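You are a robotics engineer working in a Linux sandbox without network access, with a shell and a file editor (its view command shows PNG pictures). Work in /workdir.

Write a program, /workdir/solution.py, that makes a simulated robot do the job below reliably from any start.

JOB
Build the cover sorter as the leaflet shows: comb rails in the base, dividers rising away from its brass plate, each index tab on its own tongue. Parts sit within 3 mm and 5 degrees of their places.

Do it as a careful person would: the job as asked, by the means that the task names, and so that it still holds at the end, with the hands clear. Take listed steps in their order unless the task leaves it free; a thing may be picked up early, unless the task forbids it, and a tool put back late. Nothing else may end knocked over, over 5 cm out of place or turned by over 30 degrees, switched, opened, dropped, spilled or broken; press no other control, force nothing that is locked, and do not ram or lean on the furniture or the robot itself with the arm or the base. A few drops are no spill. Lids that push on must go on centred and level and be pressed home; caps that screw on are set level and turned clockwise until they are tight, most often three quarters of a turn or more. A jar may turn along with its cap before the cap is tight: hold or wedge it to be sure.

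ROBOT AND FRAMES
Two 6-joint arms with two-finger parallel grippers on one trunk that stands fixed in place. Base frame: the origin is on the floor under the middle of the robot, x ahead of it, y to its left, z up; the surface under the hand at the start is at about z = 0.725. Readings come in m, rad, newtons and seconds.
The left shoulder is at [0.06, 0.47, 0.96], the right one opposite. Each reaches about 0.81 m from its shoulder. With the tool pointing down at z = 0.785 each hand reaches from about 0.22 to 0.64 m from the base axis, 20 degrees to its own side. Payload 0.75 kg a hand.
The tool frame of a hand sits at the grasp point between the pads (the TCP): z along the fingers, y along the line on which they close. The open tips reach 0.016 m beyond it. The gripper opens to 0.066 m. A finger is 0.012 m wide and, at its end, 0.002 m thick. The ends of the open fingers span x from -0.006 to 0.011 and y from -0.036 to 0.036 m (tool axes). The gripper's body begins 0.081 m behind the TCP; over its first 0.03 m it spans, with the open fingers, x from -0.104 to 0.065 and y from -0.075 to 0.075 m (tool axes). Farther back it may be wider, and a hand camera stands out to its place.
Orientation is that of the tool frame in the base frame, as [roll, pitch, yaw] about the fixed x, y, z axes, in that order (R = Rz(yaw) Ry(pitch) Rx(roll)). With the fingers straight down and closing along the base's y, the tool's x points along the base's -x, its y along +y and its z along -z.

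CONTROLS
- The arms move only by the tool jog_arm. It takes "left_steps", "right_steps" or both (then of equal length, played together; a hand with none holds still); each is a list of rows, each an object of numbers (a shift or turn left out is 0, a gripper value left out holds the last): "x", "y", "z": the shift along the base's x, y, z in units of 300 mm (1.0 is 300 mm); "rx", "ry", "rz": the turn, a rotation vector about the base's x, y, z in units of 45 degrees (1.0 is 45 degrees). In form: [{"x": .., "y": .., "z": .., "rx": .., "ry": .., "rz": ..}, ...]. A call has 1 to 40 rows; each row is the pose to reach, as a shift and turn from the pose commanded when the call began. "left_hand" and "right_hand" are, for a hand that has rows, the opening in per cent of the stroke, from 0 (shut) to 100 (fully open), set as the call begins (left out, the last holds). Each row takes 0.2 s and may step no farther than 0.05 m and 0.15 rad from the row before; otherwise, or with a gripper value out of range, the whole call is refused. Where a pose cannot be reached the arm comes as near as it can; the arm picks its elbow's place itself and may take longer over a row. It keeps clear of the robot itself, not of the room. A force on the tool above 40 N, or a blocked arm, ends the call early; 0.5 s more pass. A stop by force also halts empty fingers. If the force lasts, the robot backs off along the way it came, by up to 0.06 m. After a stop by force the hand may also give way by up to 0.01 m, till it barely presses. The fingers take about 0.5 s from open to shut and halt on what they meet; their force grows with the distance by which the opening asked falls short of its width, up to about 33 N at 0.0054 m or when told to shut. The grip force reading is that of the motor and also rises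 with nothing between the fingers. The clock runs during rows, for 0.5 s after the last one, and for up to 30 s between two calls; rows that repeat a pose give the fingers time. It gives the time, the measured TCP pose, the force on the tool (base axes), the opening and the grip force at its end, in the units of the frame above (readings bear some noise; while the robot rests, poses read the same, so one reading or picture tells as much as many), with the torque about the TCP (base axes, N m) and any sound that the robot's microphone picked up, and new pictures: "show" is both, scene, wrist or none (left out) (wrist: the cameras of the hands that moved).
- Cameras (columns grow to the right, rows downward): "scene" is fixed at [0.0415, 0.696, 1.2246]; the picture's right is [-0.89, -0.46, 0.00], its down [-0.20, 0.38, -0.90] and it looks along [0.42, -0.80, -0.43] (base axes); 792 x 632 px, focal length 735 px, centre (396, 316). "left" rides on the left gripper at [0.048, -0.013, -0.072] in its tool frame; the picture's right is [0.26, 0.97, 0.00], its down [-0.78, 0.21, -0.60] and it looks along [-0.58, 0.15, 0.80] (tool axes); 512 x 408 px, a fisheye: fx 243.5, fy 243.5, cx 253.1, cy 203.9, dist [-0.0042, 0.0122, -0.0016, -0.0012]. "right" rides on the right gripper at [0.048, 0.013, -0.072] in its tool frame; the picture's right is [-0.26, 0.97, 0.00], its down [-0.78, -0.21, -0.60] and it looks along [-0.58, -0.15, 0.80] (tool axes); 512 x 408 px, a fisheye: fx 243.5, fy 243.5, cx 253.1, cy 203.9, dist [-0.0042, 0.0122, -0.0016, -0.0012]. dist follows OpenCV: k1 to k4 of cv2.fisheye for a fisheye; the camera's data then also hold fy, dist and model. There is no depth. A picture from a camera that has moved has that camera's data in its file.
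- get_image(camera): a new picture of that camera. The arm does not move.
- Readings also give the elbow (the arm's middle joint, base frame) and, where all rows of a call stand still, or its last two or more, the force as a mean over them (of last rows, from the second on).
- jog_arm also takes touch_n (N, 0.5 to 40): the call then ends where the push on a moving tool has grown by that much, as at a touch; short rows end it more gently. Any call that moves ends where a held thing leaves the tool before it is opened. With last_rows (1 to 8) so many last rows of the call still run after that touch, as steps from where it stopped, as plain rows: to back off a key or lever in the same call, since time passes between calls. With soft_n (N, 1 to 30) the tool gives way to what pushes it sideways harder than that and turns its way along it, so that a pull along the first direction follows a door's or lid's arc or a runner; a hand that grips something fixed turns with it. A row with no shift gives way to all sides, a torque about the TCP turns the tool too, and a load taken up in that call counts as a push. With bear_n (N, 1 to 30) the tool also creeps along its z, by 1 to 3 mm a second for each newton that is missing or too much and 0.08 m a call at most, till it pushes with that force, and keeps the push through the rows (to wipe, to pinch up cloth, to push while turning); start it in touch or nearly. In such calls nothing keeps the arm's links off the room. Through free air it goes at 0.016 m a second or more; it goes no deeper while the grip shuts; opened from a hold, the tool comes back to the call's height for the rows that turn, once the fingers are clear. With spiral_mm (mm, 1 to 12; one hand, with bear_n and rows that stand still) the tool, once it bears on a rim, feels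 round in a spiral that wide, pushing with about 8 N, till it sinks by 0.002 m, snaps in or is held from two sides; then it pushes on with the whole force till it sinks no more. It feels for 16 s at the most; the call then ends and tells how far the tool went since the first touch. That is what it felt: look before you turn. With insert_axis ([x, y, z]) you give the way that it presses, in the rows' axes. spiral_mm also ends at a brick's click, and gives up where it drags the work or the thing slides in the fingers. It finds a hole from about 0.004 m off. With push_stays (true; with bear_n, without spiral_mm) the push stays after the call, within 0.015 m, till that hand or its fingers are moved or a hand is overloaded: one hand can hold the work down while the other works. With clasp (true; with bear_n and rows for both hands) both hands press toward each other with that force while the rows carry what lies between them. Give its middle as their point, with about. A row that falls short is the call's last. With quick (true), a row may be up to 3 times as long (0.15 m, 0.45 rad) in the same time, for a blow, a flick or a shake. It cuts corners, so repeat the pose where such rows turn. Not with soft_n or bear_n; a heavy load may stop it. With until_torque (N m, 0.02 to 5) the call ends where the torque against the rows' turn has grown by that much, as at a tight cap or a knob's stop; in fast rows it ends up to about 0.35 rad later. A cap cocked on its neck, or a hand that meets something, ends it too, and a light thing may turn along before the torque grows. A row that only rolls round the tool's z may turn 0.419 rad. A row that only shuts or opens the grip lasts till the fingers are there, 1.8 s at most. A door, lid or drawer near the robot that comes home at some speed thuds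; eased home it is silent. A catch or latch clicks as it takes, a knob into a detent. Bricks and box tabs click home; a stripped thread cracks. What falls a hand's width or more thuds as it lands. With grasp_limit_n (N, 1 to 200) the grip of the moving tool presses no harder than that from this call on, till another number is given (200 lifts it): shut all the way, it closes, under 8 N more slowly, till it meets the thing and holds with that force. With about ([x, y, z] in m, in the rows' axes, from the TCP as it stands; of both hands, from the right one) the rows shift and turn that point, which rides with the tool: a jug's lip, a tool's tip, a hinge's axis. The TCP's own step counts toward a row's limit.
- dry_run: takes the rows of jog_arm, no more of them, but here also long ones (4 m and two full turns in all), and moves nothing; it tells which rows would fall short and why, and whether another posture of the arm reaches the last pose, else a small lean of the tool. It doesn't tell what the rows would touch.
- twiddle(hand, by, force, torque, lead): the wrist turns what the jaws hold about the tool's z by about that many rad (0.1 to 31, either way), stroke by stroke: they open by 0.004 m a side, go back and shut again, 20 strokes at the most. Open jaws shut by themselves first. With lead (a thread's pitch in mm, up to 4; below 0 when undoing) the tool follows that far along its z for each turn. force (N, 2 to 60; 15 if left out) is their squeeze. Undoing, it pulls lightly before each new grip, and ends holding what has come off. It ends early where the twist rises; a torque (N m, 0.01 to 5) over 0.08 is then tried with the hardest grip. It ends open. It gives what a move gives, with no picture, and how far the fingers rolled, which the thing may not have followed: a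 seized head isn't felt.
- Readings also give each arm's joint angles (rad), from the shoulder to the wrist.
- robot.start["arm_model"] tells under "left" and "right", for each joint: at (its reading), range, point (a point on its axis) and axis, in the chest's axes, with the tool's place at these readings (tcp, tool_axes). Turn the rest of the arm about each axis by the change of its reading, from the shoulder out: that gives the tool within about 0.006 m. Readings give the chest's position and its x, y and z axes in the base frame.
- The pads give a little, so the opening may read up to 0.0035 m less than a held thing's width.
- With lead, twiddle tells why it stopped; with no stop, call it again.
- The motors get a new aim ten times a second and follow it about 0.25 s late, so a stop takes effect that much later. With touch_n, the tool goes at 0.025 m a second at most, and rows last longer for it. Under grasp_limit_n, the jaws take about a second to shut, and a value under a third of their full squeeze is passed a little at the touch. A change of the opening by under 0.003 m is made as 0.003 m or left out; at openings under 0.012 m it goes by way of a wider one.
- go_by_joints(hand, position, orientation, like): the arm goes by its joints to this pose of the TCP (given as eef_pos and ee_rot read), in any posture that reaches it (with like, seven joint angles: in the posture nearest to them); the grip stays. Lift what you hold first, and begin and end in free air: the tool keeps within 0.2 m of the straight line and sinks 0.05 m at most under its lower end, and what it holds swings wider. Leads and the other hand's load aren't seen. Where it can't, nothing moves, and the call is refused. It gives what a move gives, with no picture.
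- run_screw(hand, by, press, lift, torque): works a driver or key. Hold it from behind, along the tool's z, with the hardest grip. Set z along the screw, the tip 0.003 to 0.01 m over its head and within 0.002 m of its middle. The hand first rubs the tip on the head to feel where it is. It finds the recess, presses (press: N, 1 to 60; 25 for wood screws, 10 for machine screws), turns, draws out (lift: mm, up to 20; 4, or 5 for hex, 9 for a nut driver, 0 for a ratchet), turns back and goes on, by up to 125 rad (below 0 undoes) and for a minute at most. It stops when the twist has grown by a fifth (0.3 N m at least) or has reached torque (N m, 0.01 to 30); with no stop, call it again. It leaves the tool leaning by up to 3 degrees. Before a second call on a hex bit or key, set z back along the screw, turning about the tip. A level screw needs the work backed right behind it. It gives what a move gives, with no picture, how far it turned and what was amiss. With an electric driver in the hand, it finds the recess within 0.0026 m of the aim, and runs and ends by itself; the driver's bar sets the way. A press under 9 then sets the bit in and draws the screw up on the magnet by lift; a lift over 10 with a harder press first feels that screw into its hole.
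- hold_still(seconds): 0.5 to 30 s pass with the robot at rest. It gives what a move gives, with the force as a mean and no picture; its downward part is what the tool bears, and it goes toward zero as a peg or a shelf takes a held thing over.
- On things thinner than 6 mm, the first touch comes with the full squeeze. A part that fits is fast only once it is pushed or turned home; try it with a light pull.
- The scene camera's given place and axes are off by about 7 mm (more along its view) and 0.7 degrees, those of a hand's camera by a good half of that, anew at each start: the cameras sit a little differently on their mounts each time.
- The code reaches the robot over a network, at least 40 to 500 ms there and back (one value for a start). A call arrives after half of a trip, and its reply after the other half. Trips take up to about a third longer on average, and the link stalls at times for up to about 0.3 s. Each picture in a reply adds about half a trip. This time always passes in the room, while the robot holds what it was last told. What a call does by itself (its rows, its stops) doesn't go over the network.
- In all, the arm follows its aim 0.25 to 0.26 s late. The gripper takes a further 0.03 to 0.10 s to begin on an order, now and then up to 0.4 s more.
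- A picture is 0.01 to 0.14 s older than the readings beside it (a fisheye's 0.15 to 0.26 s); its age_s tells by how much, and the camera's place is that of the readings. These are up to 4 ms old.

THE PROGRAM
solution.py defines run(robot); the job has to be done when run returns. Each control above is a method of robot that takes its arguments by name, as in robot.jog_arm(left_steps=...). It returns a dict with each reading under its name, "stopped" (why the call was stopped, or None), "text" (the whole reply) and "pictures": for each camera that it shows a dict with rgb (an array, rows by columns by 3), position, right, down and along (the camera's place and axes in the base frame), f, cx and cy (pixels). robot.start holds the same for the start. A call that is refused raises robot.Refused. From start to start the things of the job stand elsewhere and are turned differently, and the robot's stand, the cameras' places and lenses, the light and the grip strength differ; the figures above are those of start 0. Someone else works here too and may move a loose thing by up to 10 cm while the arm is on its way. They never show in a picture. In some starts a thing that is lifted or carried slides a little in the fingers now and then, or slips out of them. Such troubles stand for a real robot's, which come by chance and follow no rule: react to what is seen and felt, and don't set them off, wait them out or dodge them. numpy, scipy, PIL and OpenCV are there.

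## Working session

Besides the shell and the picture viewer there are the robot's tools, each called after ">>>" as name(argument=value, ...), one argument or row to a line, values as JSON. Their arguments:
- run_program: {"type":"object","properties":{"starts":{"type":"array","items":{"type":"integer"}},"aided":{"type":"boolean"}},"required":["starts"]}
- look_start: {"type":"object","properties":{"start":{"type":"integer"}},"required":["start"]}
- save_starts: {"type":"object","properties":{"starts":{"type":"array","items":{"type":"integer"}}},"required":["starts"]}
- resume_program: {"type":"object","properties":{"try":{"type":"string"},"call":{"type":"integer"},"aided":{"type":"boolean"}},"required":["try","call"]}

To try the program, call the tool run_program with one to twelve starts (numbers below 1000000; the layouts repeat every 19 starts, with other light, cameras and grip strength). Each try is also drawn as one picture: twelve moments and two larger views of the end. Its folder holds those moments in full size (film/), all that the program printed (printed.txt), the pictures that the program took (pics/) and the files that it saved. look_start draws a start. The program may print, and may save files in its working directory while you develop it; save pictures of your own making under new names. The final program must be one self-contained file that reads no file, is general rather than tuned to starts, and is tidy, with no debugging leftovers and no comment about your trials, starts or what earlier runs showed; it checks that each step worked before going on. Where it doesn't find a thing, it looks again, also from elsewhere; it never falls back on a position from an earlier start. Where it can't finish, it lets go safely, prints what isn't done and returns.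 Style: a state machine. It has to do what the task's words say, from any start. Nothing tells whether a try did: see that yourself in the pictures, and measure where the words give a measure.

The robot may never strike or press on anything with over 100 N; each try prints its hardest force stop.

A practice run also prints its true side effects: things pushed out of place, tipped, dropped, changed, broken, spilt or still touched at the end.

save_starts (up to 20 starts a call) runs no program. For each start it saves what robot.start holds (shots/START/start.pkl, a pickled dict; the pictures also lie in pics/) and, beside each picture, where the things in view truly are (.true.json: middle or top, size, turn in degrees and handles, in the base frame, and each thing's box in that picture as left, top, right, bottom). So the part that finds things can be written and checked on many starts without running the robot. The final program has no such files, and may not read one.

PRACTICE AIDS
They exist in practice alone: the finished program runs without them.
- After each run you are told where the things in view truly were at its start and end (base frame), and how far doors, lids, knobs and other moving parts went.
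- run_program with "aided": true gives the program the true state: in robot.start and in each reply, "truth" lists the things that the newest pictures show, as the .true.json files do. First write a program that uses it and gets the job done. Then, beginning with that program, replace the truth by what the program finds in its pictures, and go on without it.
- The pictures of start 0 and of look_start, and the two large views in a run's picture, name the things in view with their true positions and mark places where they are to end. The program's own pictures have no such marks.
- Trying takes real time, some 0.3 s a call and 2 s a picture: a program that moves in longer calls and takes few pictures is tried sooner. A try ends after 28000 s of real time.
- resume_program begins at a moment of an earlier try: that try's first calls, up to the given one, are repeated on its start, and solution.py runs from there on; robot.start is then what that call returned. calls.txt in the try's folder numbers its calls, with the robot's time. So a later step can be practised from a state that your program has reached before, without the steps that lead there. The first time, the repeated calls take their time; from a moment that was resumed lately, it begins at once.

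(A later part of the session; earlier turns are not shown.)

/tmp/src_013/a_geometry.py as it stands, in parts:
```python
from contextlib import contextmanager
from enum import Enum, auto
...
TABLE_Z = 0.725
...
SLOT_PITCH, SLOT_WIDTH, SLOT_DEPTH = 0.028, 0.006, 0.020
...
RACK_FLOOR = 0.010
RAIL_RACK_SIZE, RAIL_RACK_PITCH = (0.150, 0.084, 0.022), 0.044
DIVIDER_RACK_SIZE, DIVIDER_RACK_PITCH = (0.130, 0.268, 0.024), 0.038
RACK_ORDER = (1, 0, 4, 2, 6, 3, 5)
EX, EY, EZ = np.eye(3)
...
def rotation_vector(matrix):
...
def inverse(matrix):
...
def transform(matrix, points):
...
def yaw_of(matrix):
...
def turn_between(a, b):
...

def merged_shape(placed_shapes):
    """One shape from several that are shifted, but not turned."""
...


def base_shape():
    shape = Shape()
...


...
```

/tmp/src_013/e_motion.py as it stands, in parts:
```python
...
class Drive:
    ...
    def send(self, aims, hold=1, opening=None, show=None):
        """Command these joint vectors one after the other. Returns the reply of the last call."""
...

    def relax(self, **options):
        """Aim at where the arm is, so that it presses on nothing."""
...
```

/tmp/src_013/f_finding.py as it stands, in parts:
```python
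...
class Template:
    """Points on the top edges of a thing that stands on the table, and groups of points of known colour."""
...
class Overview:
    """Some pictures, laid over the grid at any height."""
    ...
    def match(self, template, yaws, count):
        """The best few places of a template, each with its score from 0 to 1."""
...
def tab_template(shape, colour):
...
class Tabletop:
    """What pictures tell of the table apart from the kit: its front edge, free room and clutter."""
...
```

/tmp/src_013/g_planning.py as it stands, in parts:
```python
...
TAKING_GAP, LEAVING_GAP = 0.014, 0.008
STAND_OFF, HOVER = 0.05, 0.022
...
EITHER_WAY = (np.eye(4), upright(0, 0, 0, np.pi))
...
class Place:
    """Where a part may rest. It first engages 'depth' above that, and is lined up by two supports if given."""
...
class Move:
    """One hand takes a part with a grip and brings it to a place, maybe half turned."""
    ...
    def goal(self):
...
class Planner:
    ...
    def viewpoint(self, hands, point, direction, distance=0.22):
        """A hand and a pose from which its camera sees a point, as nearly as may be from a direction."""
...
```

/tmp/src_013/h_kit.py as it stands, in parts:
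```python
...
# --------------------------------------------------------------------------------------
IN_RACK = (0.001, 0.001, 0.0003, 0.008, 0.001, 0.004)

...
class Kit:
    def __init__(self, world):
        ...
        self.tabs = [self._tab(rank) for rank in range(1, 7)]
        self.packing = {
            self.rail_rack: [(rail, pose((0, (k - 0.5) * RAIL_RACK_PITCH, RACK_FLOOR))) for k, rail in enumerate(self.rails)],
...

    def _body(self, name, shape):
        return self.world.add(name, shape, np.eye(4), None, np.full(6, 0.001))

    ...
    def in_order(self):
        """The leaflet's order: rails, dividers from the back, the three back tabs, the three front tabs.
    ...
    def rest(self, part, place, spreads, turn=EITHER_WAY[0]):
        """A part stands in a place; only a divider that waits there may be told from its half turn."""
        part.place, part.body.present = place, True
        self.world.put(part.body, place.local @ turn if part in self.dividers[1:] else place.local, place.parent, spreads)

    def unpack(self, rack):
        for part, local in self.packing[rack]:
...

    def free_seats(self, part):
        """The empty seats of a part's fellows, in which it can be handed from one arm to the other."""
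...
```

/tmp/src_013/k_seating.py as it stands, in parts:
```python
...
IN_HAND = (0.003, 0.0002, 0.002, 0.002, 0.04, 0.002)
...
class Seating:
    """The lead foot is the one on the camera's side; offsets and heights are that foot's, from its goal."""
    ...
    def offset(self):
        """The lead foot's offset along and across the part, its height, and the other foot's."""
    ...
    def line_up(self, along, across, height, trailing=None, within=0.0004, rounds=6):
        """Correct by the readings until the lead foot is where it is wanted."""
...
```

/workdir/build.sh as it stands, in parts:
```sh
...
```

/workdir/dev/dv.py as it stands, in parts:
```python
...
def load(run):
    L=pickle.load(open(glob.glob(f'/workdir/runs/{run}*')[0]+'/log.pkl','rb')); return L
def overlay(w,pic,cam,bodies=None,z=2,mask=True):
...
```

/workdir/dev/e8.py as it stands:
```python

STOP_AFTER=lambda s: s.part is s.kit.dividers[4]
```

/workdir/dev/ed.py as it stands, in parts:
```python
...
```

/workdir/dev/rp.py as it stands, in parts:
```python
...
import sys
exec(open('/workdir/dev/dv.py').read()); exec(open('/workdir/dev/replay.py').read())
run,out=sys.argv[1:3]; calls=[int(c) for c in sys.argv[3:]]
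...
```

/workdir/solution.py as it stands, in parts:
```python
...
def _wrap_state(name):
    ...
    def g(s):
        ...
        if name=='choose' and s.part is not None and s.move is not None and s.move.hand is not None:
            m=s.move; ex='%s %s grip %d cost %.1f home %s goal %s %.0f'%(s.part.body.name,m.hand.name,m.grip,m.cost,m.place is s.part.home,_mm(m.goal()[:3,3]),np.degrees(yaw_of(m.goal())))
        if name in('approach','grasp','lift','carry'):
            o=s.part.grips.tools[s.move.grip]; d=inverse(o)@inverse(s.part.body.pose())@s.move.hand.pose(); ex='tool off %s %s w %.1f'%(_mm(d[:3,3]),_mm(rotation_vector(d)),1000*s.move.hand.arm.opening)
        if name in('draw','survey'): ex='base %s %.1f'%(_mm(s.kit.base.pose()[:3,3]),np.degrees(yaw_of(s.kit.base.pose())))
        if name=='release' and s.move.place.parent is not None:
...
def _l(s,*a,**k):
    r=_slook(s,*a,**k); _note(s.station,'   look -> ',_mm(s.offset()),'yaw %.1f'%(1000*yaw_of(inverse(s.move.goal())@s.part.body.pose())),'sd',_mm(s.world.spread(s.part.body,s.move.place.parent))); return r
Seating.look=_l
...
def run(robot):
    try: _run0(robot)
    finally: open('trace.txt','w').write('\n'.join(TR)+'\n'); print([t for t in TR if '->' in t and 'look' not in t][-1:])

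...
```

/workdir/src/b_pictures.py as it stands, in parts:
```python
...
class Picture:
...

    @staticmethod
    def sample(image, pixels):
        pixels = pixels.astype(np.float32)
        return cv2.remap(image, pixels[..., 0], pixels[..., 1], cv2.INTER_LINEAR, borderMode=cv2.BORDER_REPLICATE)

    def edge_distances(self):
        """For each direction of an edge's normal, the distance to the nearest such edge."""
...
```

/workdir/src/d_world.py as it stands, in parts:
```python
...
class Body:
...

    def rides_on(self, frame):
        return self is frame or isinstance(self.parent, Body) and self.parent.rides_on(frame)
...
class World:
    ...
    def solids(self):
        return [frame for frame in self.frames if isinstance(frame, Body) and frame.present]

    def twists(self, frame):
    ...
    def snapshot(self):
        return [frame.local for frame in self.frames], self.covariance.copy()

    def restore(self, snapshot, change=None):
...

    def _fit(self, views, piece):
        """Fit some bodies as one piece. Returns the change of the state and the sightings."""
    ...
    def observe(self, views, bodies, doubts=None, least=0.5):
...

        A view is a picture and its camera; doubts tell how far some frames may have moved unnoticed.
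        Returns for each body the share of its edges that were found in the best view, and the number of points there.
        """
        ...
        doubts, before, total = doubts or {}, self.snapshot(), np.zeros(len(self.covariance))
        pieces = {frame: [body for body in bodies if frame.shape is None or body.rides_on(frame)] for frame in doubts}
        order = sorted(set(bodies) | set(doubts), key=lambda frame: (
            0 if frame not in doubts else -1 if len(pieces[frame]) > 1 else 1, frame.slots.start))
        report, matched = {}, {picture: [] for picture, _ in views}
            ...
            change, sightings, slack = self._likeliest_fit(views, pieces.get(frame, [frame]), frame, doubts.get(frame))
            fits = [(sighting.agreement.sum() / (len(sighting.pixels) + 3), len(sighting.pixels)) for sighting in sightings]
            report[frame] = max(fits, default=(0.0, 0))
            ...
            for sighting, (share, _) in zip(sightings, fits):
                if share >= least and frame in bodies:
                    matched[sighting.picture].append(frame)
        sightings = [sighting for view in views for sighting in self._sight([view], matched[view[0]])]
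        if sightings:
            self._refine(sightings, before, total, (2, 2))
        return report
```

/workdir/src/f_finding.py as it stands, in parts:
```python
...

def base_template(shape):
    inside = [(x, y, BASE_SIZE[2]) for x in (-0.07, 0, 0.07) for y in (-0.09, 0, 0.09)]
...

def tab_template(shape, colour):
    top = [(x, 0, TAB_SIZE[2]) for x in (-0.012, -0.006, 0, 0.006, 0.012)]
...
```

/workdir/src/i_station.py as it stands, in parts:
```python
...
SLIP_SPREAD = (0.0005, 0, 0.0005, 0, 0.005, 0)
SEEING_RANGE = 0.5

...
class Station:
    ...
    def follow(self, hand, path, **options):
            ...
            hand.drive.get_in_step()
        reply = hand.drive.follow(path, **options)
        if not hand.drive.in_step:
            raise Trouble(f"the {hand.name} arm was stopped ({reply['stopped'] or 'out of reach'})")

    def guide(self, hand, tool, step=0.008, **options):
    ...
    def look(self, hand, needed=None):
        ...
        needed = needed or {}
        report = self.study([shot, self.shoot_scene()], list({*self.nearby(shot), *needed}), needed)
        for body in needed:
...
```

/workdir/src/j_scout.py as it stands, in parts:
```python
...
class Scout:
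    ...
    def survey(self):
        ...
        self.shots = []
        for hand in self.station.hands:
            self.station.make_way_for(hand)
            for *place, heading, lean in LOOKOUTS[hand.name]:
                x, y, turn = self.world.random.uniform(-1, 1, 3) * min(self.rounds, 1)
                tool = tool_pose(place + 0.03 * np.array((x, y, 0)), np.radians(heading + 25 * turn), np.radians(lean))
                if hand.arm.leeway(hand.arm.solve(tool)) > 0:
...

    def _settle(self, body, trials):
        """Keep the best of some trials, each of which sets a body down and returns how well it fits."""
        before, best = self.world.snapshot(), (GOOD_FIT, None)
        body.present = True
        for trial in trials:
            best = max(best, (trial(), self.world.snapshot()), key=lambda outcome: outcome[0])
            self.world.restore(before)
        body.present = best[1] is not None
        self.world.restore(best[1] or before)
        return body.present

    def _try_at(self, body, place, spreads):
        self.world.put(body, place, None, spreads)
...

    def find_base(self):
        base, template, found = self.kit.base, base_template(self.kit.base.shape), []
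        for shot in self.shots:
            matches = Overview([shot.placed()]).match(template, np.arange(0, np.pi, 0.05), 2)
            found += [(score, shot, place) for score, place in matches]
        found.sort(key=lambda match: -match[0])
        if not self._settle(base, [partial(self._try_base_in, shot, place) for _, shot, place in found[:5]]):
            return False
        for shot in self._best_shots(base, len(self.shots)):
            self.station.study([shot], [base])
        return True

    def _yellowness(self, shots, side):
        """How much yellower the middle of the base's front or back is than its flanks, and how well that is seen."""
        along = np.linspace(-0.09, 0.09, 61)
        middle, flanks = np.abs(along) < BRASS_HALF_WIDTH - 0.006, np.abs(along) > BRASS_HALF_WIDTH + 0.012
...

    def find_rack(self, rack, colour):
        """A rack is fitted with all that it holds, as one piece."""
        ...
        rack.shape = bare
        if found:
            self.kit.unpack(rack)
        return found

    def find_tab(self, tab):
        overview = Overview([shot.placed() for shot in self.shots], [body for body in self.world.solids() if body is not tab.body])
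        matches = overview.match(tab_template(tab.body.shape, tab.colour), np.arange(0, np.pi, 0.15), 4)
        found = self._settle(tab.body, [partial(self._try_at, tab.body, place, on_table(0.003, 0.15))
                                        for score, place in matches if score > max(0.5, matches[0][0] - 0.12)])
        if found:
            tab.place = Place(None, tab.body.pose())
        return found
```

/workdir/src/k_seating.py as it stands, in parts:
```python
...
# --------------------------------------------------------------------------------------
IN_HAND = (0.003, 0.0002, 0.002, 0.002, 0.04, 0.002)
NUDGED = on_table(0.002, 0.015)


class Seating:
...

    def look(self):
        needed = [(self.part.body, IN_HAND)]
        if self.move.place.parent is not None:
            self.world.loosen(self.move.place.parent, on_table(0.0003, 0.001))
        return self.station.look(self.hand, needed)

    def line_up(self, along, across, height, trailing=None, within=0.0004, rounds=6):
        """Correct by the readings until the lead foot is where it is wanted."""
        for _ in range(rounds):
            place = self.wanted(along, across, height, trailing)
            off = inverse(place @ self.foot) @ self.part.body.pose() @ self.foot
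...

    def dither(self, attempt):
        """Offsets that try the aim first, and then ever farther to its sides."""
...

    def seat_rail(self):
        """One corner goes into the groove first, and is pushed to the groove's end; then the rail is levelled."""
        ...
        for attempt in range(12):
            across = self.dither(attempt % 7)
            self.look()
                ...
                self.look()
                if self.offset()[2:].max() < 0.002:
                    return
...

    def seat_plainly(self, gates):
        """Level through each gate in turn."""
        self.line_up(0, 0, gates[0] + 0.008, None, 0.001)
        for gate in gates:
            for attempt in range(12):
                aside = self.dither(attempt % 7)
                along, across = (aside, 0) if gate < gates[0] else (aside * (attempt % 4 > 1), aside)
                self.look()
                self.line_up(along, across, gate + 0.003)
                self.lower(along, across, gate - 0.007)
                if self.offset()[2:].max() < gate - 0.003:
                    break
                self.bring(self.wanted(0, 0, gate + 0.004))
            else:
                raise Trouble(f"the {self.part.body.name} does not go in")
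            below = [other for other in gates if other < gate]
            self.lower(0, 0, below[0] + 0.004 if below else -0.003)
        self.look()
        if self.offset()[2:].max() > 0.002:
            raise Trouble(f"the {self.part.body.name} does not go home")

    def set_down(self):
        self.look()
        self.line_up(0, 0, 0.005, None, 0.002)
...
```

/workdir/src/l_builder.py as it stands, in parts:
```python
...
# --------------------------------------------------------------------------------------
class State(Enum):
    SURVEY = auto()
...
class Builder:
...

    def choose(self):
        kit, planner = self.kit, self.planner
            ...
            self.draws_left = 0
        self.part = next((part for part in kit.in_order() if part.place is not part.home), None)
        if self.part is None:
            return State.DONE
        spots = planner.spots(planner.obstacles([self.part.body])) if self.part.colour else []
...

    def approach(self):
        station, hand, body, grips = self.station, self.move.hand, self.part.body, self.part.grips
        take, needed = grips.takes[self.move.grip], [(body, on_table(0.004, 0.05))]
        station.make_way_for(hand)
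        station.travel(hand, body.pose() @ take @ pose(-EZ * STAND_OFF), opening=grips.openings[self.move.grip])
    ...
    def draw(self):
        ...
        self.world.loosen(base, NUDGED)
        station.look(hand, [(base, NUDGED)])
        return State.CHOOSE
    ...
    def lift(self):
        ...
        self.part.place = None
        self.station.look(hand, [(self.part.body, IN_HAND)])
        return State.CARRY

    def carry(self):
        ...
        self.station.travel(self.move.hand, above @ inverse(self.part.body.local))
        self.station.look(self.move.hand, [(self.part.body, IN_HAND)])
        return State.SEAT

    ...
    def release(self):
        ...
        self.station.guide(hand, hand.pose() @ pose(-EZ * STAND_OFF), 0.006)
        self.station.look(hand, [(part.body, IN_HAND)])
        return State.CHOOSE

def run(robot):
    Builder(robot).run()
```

```bash
cd /workdir && cat > /tmp/e2.py <<'EOF'
exec(open('/workdir/dev/ed.py').read())
sub('d_world.py','''        pieces = {frame: [body for body in bodies if frame.shape is None or body.rides_on(frame)] for frame in doubts}
        order = sorted(set(bodies) | set(doubts), key=lambda frame: (
''','''        pieces = {frame: [body for body in self.solids() if frame.shape is None or body.rides_on(frame)] for frame in doubts}
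        order = sorted({*bodies, *doubts}, key=lambda frame: (
''')
sub('d_world.py','(len(sighting.pixels) + 3), len','(len(sighting.pixels) + 2), len')
sub('d_world.py','if share >= least and frame in bodies:','if share >= least and frame.shape is not None:')
sub('d_world.py','''        sightings = [sighting for view in views for sighting in self._sight([view], matched[view[0]])]
        if sightings:
''','''        sightings = [sighting for view in views for sighting in self._sight([view], matched[view[0]]) if len(order) > 1]
        if sightings:
''')
sub('d_world.py','''        A view is a picture and its camera; doubts tell how far some frames may have moved unnoticed.
''','''        A view is a picture and its camera. Doubts tell how far some frames may have moved unnoticed;
        such a frame is fitted in one piece with all that rides on it (a camera, with all that it sees).
''')
sub('d_world.py','''        return [frame for frame in self.frames if isinstance(frame, Body) and frame.present]
''','''        return [frame for frame in self.frames if isinstance(frame, Body) and frame.present and frame.root().present]
''')
sub('d_world.py','''    def rides_on(self, frame):''','''    def root(self):
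        return self.parent.root() if isinstance(self.parent, Body) else self

    def rides_on(self, frame):''')
between_('a_geometry.py','def merged_shape','def base_shape','')
sub('i_station.py','list({*self.nearby(shot), *needed}), needed)','self.nearby(shot), needed)')

# finding
between_('f_finding.py','def base_template','def tab_template','''def piece_template(placed_shapes, colour):
    """A board, with the plates of a colour that stand in it."""
    (board, _), *plates = placed_shapes
    tops = [transform(local, (x, 0, shape.boxes[0, 1, 2])) for shape, local in plates for x in (np.arange(6) - 2.5) * SLOT_PITCH]
    bare = [(x, y, 1) * board.bounds[1] for x in (-0.7, 0, 0.7) for y in (-0.8, 0, 0.8)]
    return Template(placed_shapes, 0.016, {colour: tops or bare}, 3.0)


''')

# kit
between_('h_kit.py','        self.packing = {','    def _body','''        for k, rail in enumerate(self.rails):
            self._pack(rail, self.rail_rack, (k - 0.5) * RAIL_RACK_PITCH)
        for k, rank in enumerate(RACK_ORDER):
            self._pack(self.dividers[rank], self.divider_rack, (k - 3) * DIVIDER_RACK_PITCH)

    def _pack(self, part, rack, across):
        self.rest(part, Place(rack, pose((0, across, RACK_FLOOR)), rack.shape.bounds[1, 2] - RACK_FLOOR), IN_RACK)

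''')
between_('h_kit.py','    def unpack','    def free_seats','''    def sits(self, part):
        """Whether a part, as last seen, is at home."""
        if part.place is not part.home:
            return False
        middle = pose(part.body.shape.bounds.mean(axis=0))
        offs = [inverse(part.home.local @ turn @ middle) @ part.body.local @ middle for turn in part.home.turns]
        return any(np.linalg.norm(off[:3, 3]) < SHIFT_ALLOWED and turn_between(off, np.eye(4)) < TURN_ALLOWED for off in offs)

    def template(self, board):
        """What a rack or the base looks like from above, with the plates that are in it."""
        for plates, colour in ((self.dividers, "plywood"), (self.rails, "cherry")):
            inside = [(part.body.shape, part.body.local) for part in plates if part.body.parent is board]
            if inside:
                return piece_template([(board.shape, np.eye(4))] + inside, colour)
        return piece_template([(board.shape, np.eye(4))], "walnut")

''')
sub('h_kit.py','IN_RACK = (','SHIFT_ALLOWED, TURN_ALLOWED = 0.003, np.radians(5)\nIN_RACK = (')
sub('h_kit.py','''        part.place, part.body.present = place, True
''','''        part.place, part.body.present = place, True
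''')

# scout
between_('j_scout.py','    def _fit(self','    def _settle','''    def _fit(self, body, shots, doubt=None):
        """The share of the edges of a body, and of what rides on it, that these shots bear out."""
        shares, counts = np.array([self.station.study([shot], [], {body: doubt}, 0.4)[body] for shot in shots]).T
        return shares @ counts / max(counts.sum(), 1)

    def _still_there(self, body):
        return body.present and self._settle(body, [partial(self._fit, body, self._best_shots(body, 3), NUDGED)])

''')
between_('j_scout.py','    def find_base(self)','    def _yellowness','''    def find_base(self):
        """A base that was known before is taken to have turned by less than a quarter turn."""
        base, found = self.kit.base, []
        if not self._still_there(base):
            template, yaws = self.kit.template(base), yaw_of(base.pose()) + np.arange(-np.pi / 2, np.pi / 2, 0.05)
            for shot in self.shots:
                found += [(score, shot, place) for score, place in Overview([shot.placed()]).match(template, yaws, 2)]
            found.sort(key=lambda match: -match[0])
            if not self._settle(base, [partial(self._try_base_in, shot, place) for _, shot, place in found[:5]]):
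                return False
        for shot in self._best_shots(base, len(self.shots)):
            self.station.study([shot], [base])
        return True

''')
between_('j_scout.py','    def find_rack(self',None,'''    def _overview(self):
        return Overview([shot.placed() for shot in self.shots], self.world.solids())

    def find_rack(self, rack):
        if self._still_there(rack):
            return True
        matches = self._overview().match(self.kit.template(rack), np.arange(0, 2 * np.pi, 0.05), 8)
        return self._settle(rack, [partial(self._try_at, rack, place, on_table(0.005, 0.04)) for _, place in matches])

    def find_tab(self, tab):
        if self._still_there(tab.body):
            return True
        matches = self._overview().match(tab_template(tab.body.shape, tab.colour), np.arange(0, np.pi, 0.15), 4)
        found = self._settle(tab.body, [partial(self._try_at, tab.body, place, on_table(0.003, 0.15))
                                        for score, place in matches if score > max(0.5, matches[0][0] - 0.12)])
        tab.place = Place(None, tab.body.pose()) if found else None
        return found
''')
sub('k_seating.py','''IN_HAND = (0.003, 0.0002, 0.002, 0.002, 0.04, 0.002)
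NUDGED = on_table(0.002, 0.015)
''','''HOME = 0.002
''')
sub('i_station.py','SEEING_RANGE = 0.5','''IN_HAND = (0.003, 0.0002, 0.004, 0.002, 0.04, 0.002)
IN_SEAT = (0.002, 0.001, 0.002, 0.02, 0.015, 0.005)
NUDGED = on_table(0.002, 0.015)
SEEING_RANGE = 0.5''')
between_('k_seating.py','    def look(self)','    def line_up','''    def look(self):
        needed, place = {self.part.body: IN_HAND}, self.move.place
        if place.parent is not None:
            needed[place.parent.root()] = NUDGED
            self.world.loosen(place.parent.root(), on_table(0.0002, 0.0007))
            for body in [place.parent] * (place.parent.parent is not None) + [body for body, _ in place.supports]:
                self.world.loosen(body, (0.0001, 0.0001, 0, 0.004, 0, 0))
        self.station.look(self.hand, needed)

''')
sub('k_seating.py','within=0.0004, rounds=6','within=0.0005, rounds=5')
between_('k_seating.py','    def dither','    def seat_rail','''    @staticmethod
    def dither(attempt):
        """Offsets along and across that try the aim first, and then wind outward round it."""
        return 0.0009 * np.sqrt(max(attempt - 1, 0)) * np.array((1.3 * np.sin(2.4 * attempt), np.cos(2.4 * attempt)))

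''')
sub('k_seating.py','across = self.dither(attempt % 7)','across = self.dither(attempt)[1]')
sub('k_seating.py','if self.offset()[2:].max() < 0.002:','if self.offset()[2:].max() < HOME:')
between_('k_seating.py','    def seat_plainly','    def set_down','''    def seat_plainly(self, gates):
        """Level through each gate in turn; what sticks beyond the last one is eased up and lowered again."""
        self.line_up(0, 0, gates[0] + 0.008, None, 0.001)
        attempts = dict.fromkeys(gates + (0.0,), 0)
        while max(attempts.values()) < 14:
            self.look()
            height = self.offset()[2:].max()
            gate = max(gate for gate in attempts if not gate or height > gate - 0.003)
            if height < HOME or not gate and attempts[gate] > 2:
                return
            along, across = self.dither(attempts[gate])
            attempts[gate] += 1
            if gate:
                self.line_up(along, across, gate + 0.003)
            else:
                self.line_up(0, 0, height + 0.002, rounds=2)
            if not gate or self.lower(along, across, gate - 0.007):
                self.lower(0, 0, max([other + 0.004 for other in gates if other < gate], default=-0.002))
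            if self.offset()[2:].max() > HOME:
                self.hand.drive.relax()
        raise Trouble(f"the {self.part.body.name} does not go in")

''')
EOF
python /tmp/e2.py; sed -n 1,200p src/k_seating.py | grep -n "def " 
```

```text
12:    def __init__(self, station, part, move):
17:    def offset(self):
23:    def wanted(self, along, across, height, trailing=None):
27:    def bring(self, place, step=0.004, **options):
30:    def look(self):
39:    def line_up(self, along, across, height, trailing=None, within=0.0005, rounds=5):
48:    def lower(self, along, across, height, trailing=None, stride=0.004):
60:    def dither(attempt):
64:    def seat_rail(self):
85:    def seat_plainly(self, gates):
107:    def set_down(self):
```

```bash
cd /workdir && cat > /tmp/e3.py <<'EOF'
exec(open('/workdir/dev/ed.py').read())
sub('k_seating.py','''                self.line_up(along, across, gate + 0.003)
''','''                self.line_up(along, across, 0.003 + (np.clip(height, gate, gate + 0.008) if attempts[gate] > 1 else gate))
''')
between_('j_scout.py','    def _settle','    def _try_at','''    def _settle(self, body, trials):
        """Keep the best of some trials, each of which sets a body down and returns how well it fits."""
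        before, was_present, best = self.world.snapshot(), body.present, (GOOD_FIT, None)
        body.present = True
        for trial in trials:
            best = max(best, (trial(), self.world.snapshot()), key=lambda outcome: outcome[0])
            self.world.restore(before)
        self.world.restore(best[1] or before)
        body.present = was_present or best[1] is not None
        return best[1] is not None

''')
sub('j_scout.py','''    def _overview(self):
        return Overview([shot.placed() for shot in self.shots], self.world.solids())
''','''    def _overview(self, sought):
        return Overview([shot.placed() for shot in self.shots], [body for body in self.world.solids() if not body.rides_on(sought)])
''')
sub('j_scout.py','self._overview().match(self.kit','self._overview(rack).match(self.kit')
sub('j_scout.py','self._overview().match(tab_','self._overview(tab.body).match(tab_')
sub('j_scout.py','''        tab.place = Place(None, tab.body.pose()) if found else None
        return found
''','''        if found:
            tab.place = Place(None, tab.body.pose())
        return found

    def _try_in(self, part, place, turn):
        self.kit.rest(part, place, IN_SEAT, turn)
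        return self._fit(part.body, self._best_shots(part.body, 3), IN_SEAT)

    def find_in(self, part, place):
        """A part that left the fingers may have dropped into a seat."""
        self.world.put(part.body, place.local, place.parent, IN_SEAT)
        found = self._settle(part.body, [partial(self._try_in, part, place, turn) for turn in EITHER_WAY])
        part.place, part.body.present = place if found else None, found
        return found
''')
sub('j_scout.py','''        for hand in self.station.hands:
            self.station.make_way_for(hand)
            for *place''','''        for hand in self.station.hands:
            if self.station.held_by(hand):
                continue
            self.station.make_way_for(hand)
            for *place''')
sub('e_motion.py','''    def relax(self''','''    def back_off(self, shift, **options):
        """Shift the tool, whether or not the commanded pose is known."""
        self.send([self.arm.solve(pose(shift) @ self.command)], **options)

    def relax(self''')
sub('d_world.py','''        return [frame.local for frame in self.frames], self.covariance.copy()
''','''        return [frame.local for frame in self.frames], self.covariance.copy()
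''')
between_('l_builder.py','class State','    def choose','''TROUBLES_PER_PART = 8


class State(Enum):
    SURVEY = auto()
    CHOOSE = auto()
    APPROACH = auto()
    GRASP = auto()
    DRAW = auto()
    LIFT = auto()
    CARRY = auto()
    SEAT = auto()
    RELEASE = auto()
    INSPECT = auto()
    RECOVER = auto()
    GIVE_UP = auto()
    FINISH = auto()
    DONE = auto()


class Builder:
    """Each state is a method that returns the next state; one that meets trouble leads to RECOVER."""

    def __init__(self, robot):
        self.station = Station(robot)
        self.world, self.planner = self.station.world, self.station.planner
        self.kit = Kit(self.world)
        self.scout = Scout(self.station, self.kit)
        self.part = self.move = self.source = self.site = self.trouble = None
        self.troubles = Counter()
        self.front_known = False
        self.draws_left = 4

    def run(self):
        state = State.SURVEY
        while state is not State.DONE:
            try:
                state = getattr(self, state.name.lower())()
            except (Trouble, self.station.robot.Refused) as trouble:
                print(f"{state.name.lower()}: {trouble}")
                self.trouble = trouble
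                self.troubles[self.part] += 1
                if state in (State.GIVE_UP, State.FINISH):
                    state = State.FINISH if state is State.GIVE_UP else State.DONE
                else:
                    state = State.RECOVER if self.troubles[self.part] < TROUBLES_PER_PART else State.GIVE_UP
        for part in self.kit.in_order():
            if not self.kit.sits(part):
                print(f"not done: the {part.body.name} is not in its place")

    def holding(self):
        return self.move is not None and self.part.body.parent is self.move.hand is not None

    def survey(self):
        """Find the kit, or check that it is still where it was; with a part in the hand, only the base."""
        kit, scout, station = self.kit, self.scout, self.station
        scout.survey()
        if not scout.find_base():
            raise Trouble("the base is not found")
        if self.holding():
            return State.CARRY
        for rack in (kit.rail_rack, kit.divider_rack):
            scout.find_rack(rack)
        if self.part in kit.in_order() and self.part.place is None:
            any(scout.find_in(self.part, place) for place in (self.source, self.move.place) if place.parent is not None)
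        for tab in kit.tabs:
            if tab.place is None or tab.place.parent is None:
                scout.find_tab(tab)
        for shot in scout.shots:
            station.study([shot], station.nearby(shot))
        missing = [part.body.name for part in kit.in_order() if part.body not in self.world.solids()]
        if missing:
            raise Trouble("not found: " + ", ".join(missing))
        self.planner.tabletop = Tabletop([shot.placed() for shot in scout.shots], self.world.solids())
        station.study([station.shoot_scene()], [], {station.scene: None}, least=0.4)
        self.front_known = self.front_known or scout.find_front()
        if not self.front_known:
            raise Trouble("the brass plate is not found")
        return State.CHOOSE

''')
sub('a_geometry.py','from contextlib','from collections import Counter\nfrom contextlib')
sub('l_builder.py','''if part.place is not part.home), None)
        if self.part is None:
            return State.DONE''','''if not kit.sits(part)), None)
        if self.part is None:
            return State.INSPECT''')
sub('l_builder.py','''        take, needed = grips.takes[self.move.grip], [(body, on_table(0.004, 0.05))]
''','''        take, needed = grips.takes[self.move.grip], {body: IN_SEAT, body.root(): on_table(0.004, 0.03)}
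        self.source = self.part.place
''')
sub('l_builder.py','station.look(hand, [(base, NUDGED)])','station.look(hand, {base: NUDGED})')
sub('l_builder.py','self.station.look(hand, [(self.part.body, IN_HAND)])\n        return State.CARRY','self.station.look(hand, {self.part.body: IN_HAND})\n        return State.CARRY')
sub('l_builder.py','''        self.station.look(self.move.hand, [(self.part.body, IN_HAND)])
        return State.SEAT''','''        Seating(self.station, self.part, self.move).look()
        return State.SEAT''')
between_('l_builder.py','        self.station.look(hand, [(part.body, IN_HAND)])','def run(robot)','''        self.station.look(hand, {part.body: IN_SEAT if place.parent else on_table(0.003, 0.1)})
        if place is part.home and not self.kit.sits(part):
            raise Trouble(f"the {part.body.name} does not sit right")
        return State.CHOOSE

    def inspect(self):
        """Look at the sorter from both sides."""
        station, base = self.station, self.kit.base
        for hand in station.hands:
            _, tool = self.planner.viewpoint([hand], transform(base.pose(), EZ * 0.16), np.array((-0.3, hand.arm.side, 1.5)), 0.18)
            if tool is not None:
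                station.make_way_for(hand)
                station.travel(hand, tool)
                station.look(hand, {base: NUDGED})
        return State.FINISH if all(self.kit.sits(part) for part in self.kit.in_order()) else State.CHOOSE

    def recover(self):
        """Get the hand clear, with its part if it still has it, and look round."""
        hand, lost = self.move and self.move.hand, getattr(self.trouble, "lost", None)
        if self.holding() and hand.arm.opening < 0.002:
            self.world.attach(self.part.body, None)
            self.part.place, self.part.body.present = None, False
        if hand is not None and hand.pose()[2, 3] < TABLE_Z + 0.25:
            if self.holding():
                hand.drive.back_off(EZ * (max(self.source.depth, self.move.place.depth) + HOVER))
            else:
                hand.drive.back_off(np.zeros(3), opening=hand.arm.opening + LEAVING_GAP, hold=3)
                hand.drive.back_off(-STAND_OFF * hand.pose()[:3, 2])
        if lost is not None and lost.root().parent is None:
            lost.root().present = False
        return State.SURVEY

    def give_up(self):
        """A part that is still in the hand is set down where it came from."""
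        if self.holding():
            self.move = Move(0.0, self.move.hand, self.move.grip, self.source, EITHER_WAY[0])
            self.move.turn = min(EITHER_WAY, key=lambda turn: -self.move.hand.arm.leeway(self.move.hand.joints_for(
                self.source.pose() @ turn @ inverse(self.part.body.local))))
            self.carry()
            self.seat()
            self.release()
        return State.FINISH

    def finish(self):
        for hand in self.station.hands:
            self.station.park(hand)
        return State.DONE


''')
sub('i_station.py','''        reply = hand.drive.follow(path, **options)
''','''        reply = hand.drive.follow(path, **options)
        if self.held_by(hand) and hand.arm.opening < 0.002:
            raise Trouble(f"the {self.held_by(hand)[0].name} has slipped out of the fingers")
''')
EOF
python /tmp/e3.py
cat > dev/trace.py <<'EOF'


# ---- dev tracing ----
TR=[]; STOP_AFTER=globals().get('STOP_AFTER'); EV=[]
def _note(st,*a): TR.append('%d %.0f '%(len(getattr(st.robot,'log',[]))-1,st.reply.get('clock',0))+' '.join(str(x) for x in a))
def _mm(v): return '['+' '.join('%.1f'%(1000*x) for x in v)+']'
def _truth_err(st,body,ref):
    """estimate minus truth of a body's centre relative to a reference body, in the body's axes"""
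    T=st.reply.get('truth')
    if not T or ref is None: return ''
    def pick(b):
        c=transform(b.pose(),b.shape.bounds.mean(axis=0)); key='base' if b.name=='base' else b.name.split()[0] if 'tab' in b.name else 'divider' if 'divider' in b.name else 'rail'
        C=[t for t in T if key in t['name'] and abs(t['size'][2]-np.ptp(b.shape.bounds[:,2]))<0.004+0.2*(key not in('divider',))]
        if not C: return None
        t=min(C,key=lambda t:np.linalg.norm(t['centre']-c)); return c-t['centre']
    a,b=pick(body),pick(ref)
    return '' if a is None or b is None else 'ERR'+_mm((a-b)@body.pose()[:3,:3])
def _wrap_state(name):
    f=getattr(Builder,name)
    def g(s):
        global _B; _B=s
        try: r=f(s)
        except Exception as e:
            _note(s.station,name.upper(),'TROUBLE',repr(e)); EV.append(TR[-1]); raise
        ex=''
        if name=='choose' and s.part is not None and s.move is not None and s.move.hand is not None:
            m=s.move; ex='%s %s grip %d cost %.1f home %s goal %s %.0f'%(s.part.body.name,m.hand.name,m.grip,m.cost,m.place is s.part.home,_mm(m.goal()[:3,3]),np.degrees(yaw_of(m.goal())))
        if name in('approach','grasp','lift','carry'):
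            o=s.part.grips.tools[s.move.grip]; d=inverse(o)@inverse(s.part.body.pose())@s.move.hand.pose(); ex='tool off %s %s w %.1f'%(_mm(d[:3,3]),_mm(rotation_vector(d)),1000*s.move.hand.arm.opening)
        if name in('draw','survey'): ex='base %s %.1f'%(_mm(s.kit.base.pose()[:3,3]),np.degrees(yaw_of(s.kit.base.pose())))
        if name=='release' and s.move.place.parent is not None:
            d=inverse(s.part.place.local)@s.part.body.local; ex='rest %s %s %s'%(_mm(d[:3,3]),_mm(rotation_vector(d)),_truth_err(s.station,s.part.body,s.kit.base))
        _note(s.station,name.upper(),'->',r.name,ex)
        if name=='choose' and STOP_AFTER and STOP_AFTER(s): return State.DONE
        return r
    setattr(Builder,name,g)
for _s in State:
    if hasattr(Builder,_s.name.lower()): _wrap_state(_s.name.lower())
_bring=Seating.bring
def _b(s,place,*a,**k):
    _bring(s,place,*a,**k); g=inverse(s.move.goal()); w=transform(g@place,s.foot[:3,3])-s.foot[:3,3]; d=inverse(place)@s.part.body.pose()
    _note(s.station,'   steady' if k.get('steady') else '   bring ',_mm(w*(s.side,1,1)),'got',_mm(s.offset()),'rot',_mm(rotation_vector(d)))
Seating.bring=_b
_slook=Seating.look
def _l(s,*a,**k):
    r=_slook(s,*a,**k); _note(s.station,'   look -> ',_mm(s.offset()),'yaw %.1f'%(1000*yaw_of(inverse(s.move.goal())@s.part.body.pose())),'sd',_mm(s.world.spread(s.part.body,s.move.place.parent)),_truth_err(s.station,s.part.body,_B.kit.base)); return r
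Seating.look=_l
def _short(b): return b.name.replace('divider ','d').replace(' tab','').replace('comb ','').replace(' rack','R')
_lf=World._likeliest_fit; _FITS=[]
def _lf2(s,views,piece,frame,spreads):
    r=_lf(s,views,piece,frame,spreads)
    if r[1] and frame.name!='fingers': _FITS.append('%s%s:'%(_short(frame),'!' if r[2].any() else '')+'+'.join('%s%d/%d'%('s'*(x.camera.parent is None),100*x.agreement.mean(),len(x.pixels)) for x in r[1]))
    return r
World._likeliest_fit=_lf2
_study=Station.study
def _st(s,shots,bodies,doubts=None,least=0.5):
    _FITS.clear(); r=_study(s,shots,bodies,doubts,least)
    if least==0.5 or shots[0].hand is None: _note(s,'      fit',' '.join(_FITS))
    return r
Station.study=_st
_tb_=Builder.track_base
def _t(s,*a):
    _tb_(s,*a); _note(s.station,'   base',_mm(s.kit.base.pose()[:3,3]),'%.1f'%np.degrees(yaw_of(s.kit.base.pose())),'hand',_mm(s.move.hand.pose()[:3,3]),'w %.1f'%(1000*s.move.hand.arm.opening))
Builder.track_base=_t
_run0=run
def run(robot):
    try: _run0(robot)
    finally: open('trace.txt','w').write('\n'.join(TR)+'\n')
EOF
./build.sh dev/trace.py
cat > dev/rs.py <<'EOF'
# offline: replay a run's log with current src and tracing; python dev/rs.py RUN [stop] > trace
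import sys
exec(open('/workdir/dev/dv.py').read()); exec(open('/workdir/dev/trace.py').read()); exec(open('/workdir/dev/replay.py').read())
t=time.time(); b,L=replay(sys.argv[1],int(sys.argv[2]) if len(sys.argv)>2 else None); print('\n'.join(TR)); print('cpu',time.time()-t)
EOF
OMP_NUM_THREADS=1 timeout 500 python dev/rs.py 013_start4 40 2>&1 | tail -30 | cut -c1-250
```

```text
ended EndOfLog('diverged at 21: jog_arm vs get_image') 20
20 43       fit base:93/223
20 43       fit base:89/218
20 43       fit base:96/258
20 43       fit base:97/140
20 43       fit base:88/142
20 43       fit base:91/132
20 43       fit base:98/54
20 43       fit base:82/40
20 43       fit base:92/223 railR:78/82 rail:68/95 rail:82/92 orange:93/15 green:100/15
20 43       fit base:90/140 railR:98/66 rail:77/95 rail:97/95 orange:80/15 green:93/15
20 43       fit base:97/140 railR:100/39 rail:97/76 rail:91/70 red:73/15 orange:93/15 yellow:93/15 green:100/18 blue:100/15 purple:86/15
20 43       fit railR:93/15 rail:83/37 rail:92/45 red:93/15 orange:80/10 yellow:86/15 blue:100/18
20 43       fit railR:89/56 rail:82/116 rail:87/138 red:93/15 orange:93/15 green:93/15 purple:100/13
20 43       fit base:88/218 railR:89/58 drack:91/58 rail:91/109 rail:83/96 d1:89/71 d2:85/82 d3:90/78 d5:90/84 d7:87/91
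20 43       fit base:96/258 drack:76/52 d1:100/64 d2:85/78 d3:100/74 d4:98/64 d5:95/93 d6:97/57 d7:97/104
20 43       fit base:76/39 drack:59/51 d1:95/68 d2:92/79 d3:88/72 d4:95/70 d5:67/75 d6:95/46 d7:72/92
20 43 SURVEY TROUBLE EndOfLog('diverged at 21: jog_arm vs get_image')
cpu 29.86345100402832
```

```bash
cd /workdir && cat > dev/t20.py <<'EOF'
import sys
exec(open('/workdir/dev/dv.py').read()); exec(open('/workdir/dev/trace.py').read()); exec(open('/workdir/dev/replay.py').read())
IMS=[]
def shoot_scene(s):
    now=s.reply; s.listen(s.robot.start); shot=_ss(s); s.listen(now); s.keep=shot; return shot
_ss=Station.shoot_scene; Station.shoot_scene=shoot_scene
def ff(s): raise EndOfLog()
Scout.find_front=ff
for run in sys.argv[2:]:
    TR.clear(); b,L=replay(run); st=b.station; print(run,TR[-2][:100])
    d=inverse(st.keep.picture.given_pose)@st.scene.local; print(_mm(d[:3,3]),_mm(rotation_vector(d)),'sd',_mm(b.world.spread(st.scene)))
    st.study([st.keep],b.world.solids()); print(TR[-1])
    IMS.append(overlay(b.world,st.keep.picture,st.scene,z=1))
mont(IMS,sys.argv[1],2,1.0)
EOF
export OMP_NUM_THREADS=1; (timeout 500 python dev/t20.py /tmp/a.png 013_start4 013_start3 > /tmp/o1 2>&1 & timeout 500 python dev/t20.py /tmp/b.png 013_start10 013_start1 013_start9 > /tmp/o2 2>&1; wait); cat /tmp/o1 /tmp/o2 | cut -c1-260
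```

```text
ended EndOfLog() 20
013_start4 20 43       fit camera:s90/1858
[-0.4 -3.6 6.1] [1.5 9.5 -8.2] sd [2.2 0.6 1.1 0.6 1.9 1.3]
20 43       fit base:s89/245 railR:s95/50 drack:s88/149 rail:s80/114 rail:s77/199 d1:s96/127 d2:s88/128 d3:s97/137 d4:s94/137 d5:s97/160 d6:s96/162 d7:s96/175 red:s64/17 yellow:s93/15 blue:s85/21 purple:s100/9
ended EndOfLog() 20
013_start3 20 43       fit camera:s92/1740
[-0.9 -1.4 -6.7] [8.5 10.2 -3.8] sd [2.1 0.8 1.0 0.8 1.9 1.6]
20 43       fit base:s93/204 railR:s98/54 drack:s92/138 rail:s75/80 rail:s71/100 d1:s96/130 d2:s92/151 d3:s97/141 d4:s94/142 d5:s95/165 d6:s97/168 d7:s96/183 red:s93/15 yellow:s92/21 green:s86/15 blue:s90/21 purple:s84/13
ended EndOfLog() 20
013_start10 20 37       fit camera:s95/1550
[2.8 -5.8 -9.5] [-10.3 -3.3 -0.2] sd [1.7 0.9 1.0 0.9 2.1 1.4]
20 37       fit base:s94/186 railR:s100/84 drack:s98/92 rail:s97/239 rail:s98/201 d1:s95/61 d2:s89/68 d3:s92/70 d4:s89/76 d5:s92/38 d6:s92/78 d7:s92/85 red:s100/45 orange:s94/39 yellow:s94/51 green:s95/45 blue:s90/43 purple:s95/49
ended EndOfLog() 20
013_start1 20 37       fit camera:s95/1550
[2.8 -5.8 -9.5] [-10.3 -3.3 -0.2] sd [1.7 0.9 1.0 0.9 2.1 1.4]
20 37       fit base:s94/186 railR:s100/84 drack:s98/92 rail:s97/239 rail:s98/201 d1:s95/61 d2:s89/68 d3:s92/70 d4:s89/76 d5:s92/38 d6:s92/78 d7:s92/85 red:s100/45 orange:s94/39 yellow:s94/51 green:s95/45 blue:s90/43 purple:s95/49
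ended EndOfLog() 20
013_start9 20 45       fit camera:s91/1427
[2.0 -4.7 -6.9] [5.9 6.4 7.9] sd [1.8 1.1 1.4 1.0 2.0 1.4]
20 45       fit base:s91/211 railR:s100/93 drack:s98/88 rail:s85/234 rail:s97/192 d1:s91/45 d2:s94/51 d3:s89/50 d4:s86/57 d5:s72/61 d6:s81/63 d7:s97/68 red:s100/37 orange:s94/39 yellow:s100/21 green:s86/45 blue:s90/31 purple:s94/38
```

View /tmp/a.png

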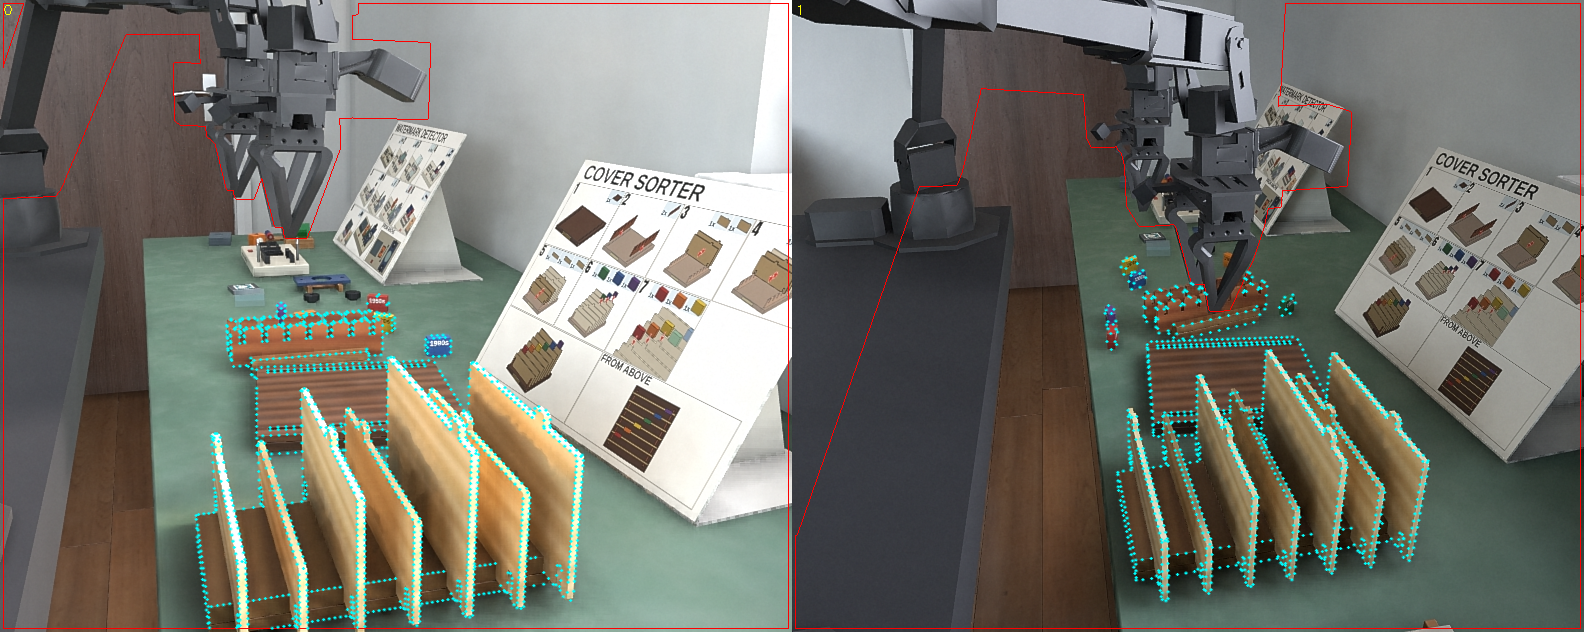

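```bash
cd /workdir && python - <<'EOF'
exec(open('/workdir/dev/ed.py').read())
sub('/workdir/dev/dv.py',"glob.glob(f'/workdir/runs/{run}*')[0]","sorted(glob.glob(f'/workdir/runs/{run}*'))[0]")
EOF
./build.sh dev/trace.py
```

```text
(no output)
```

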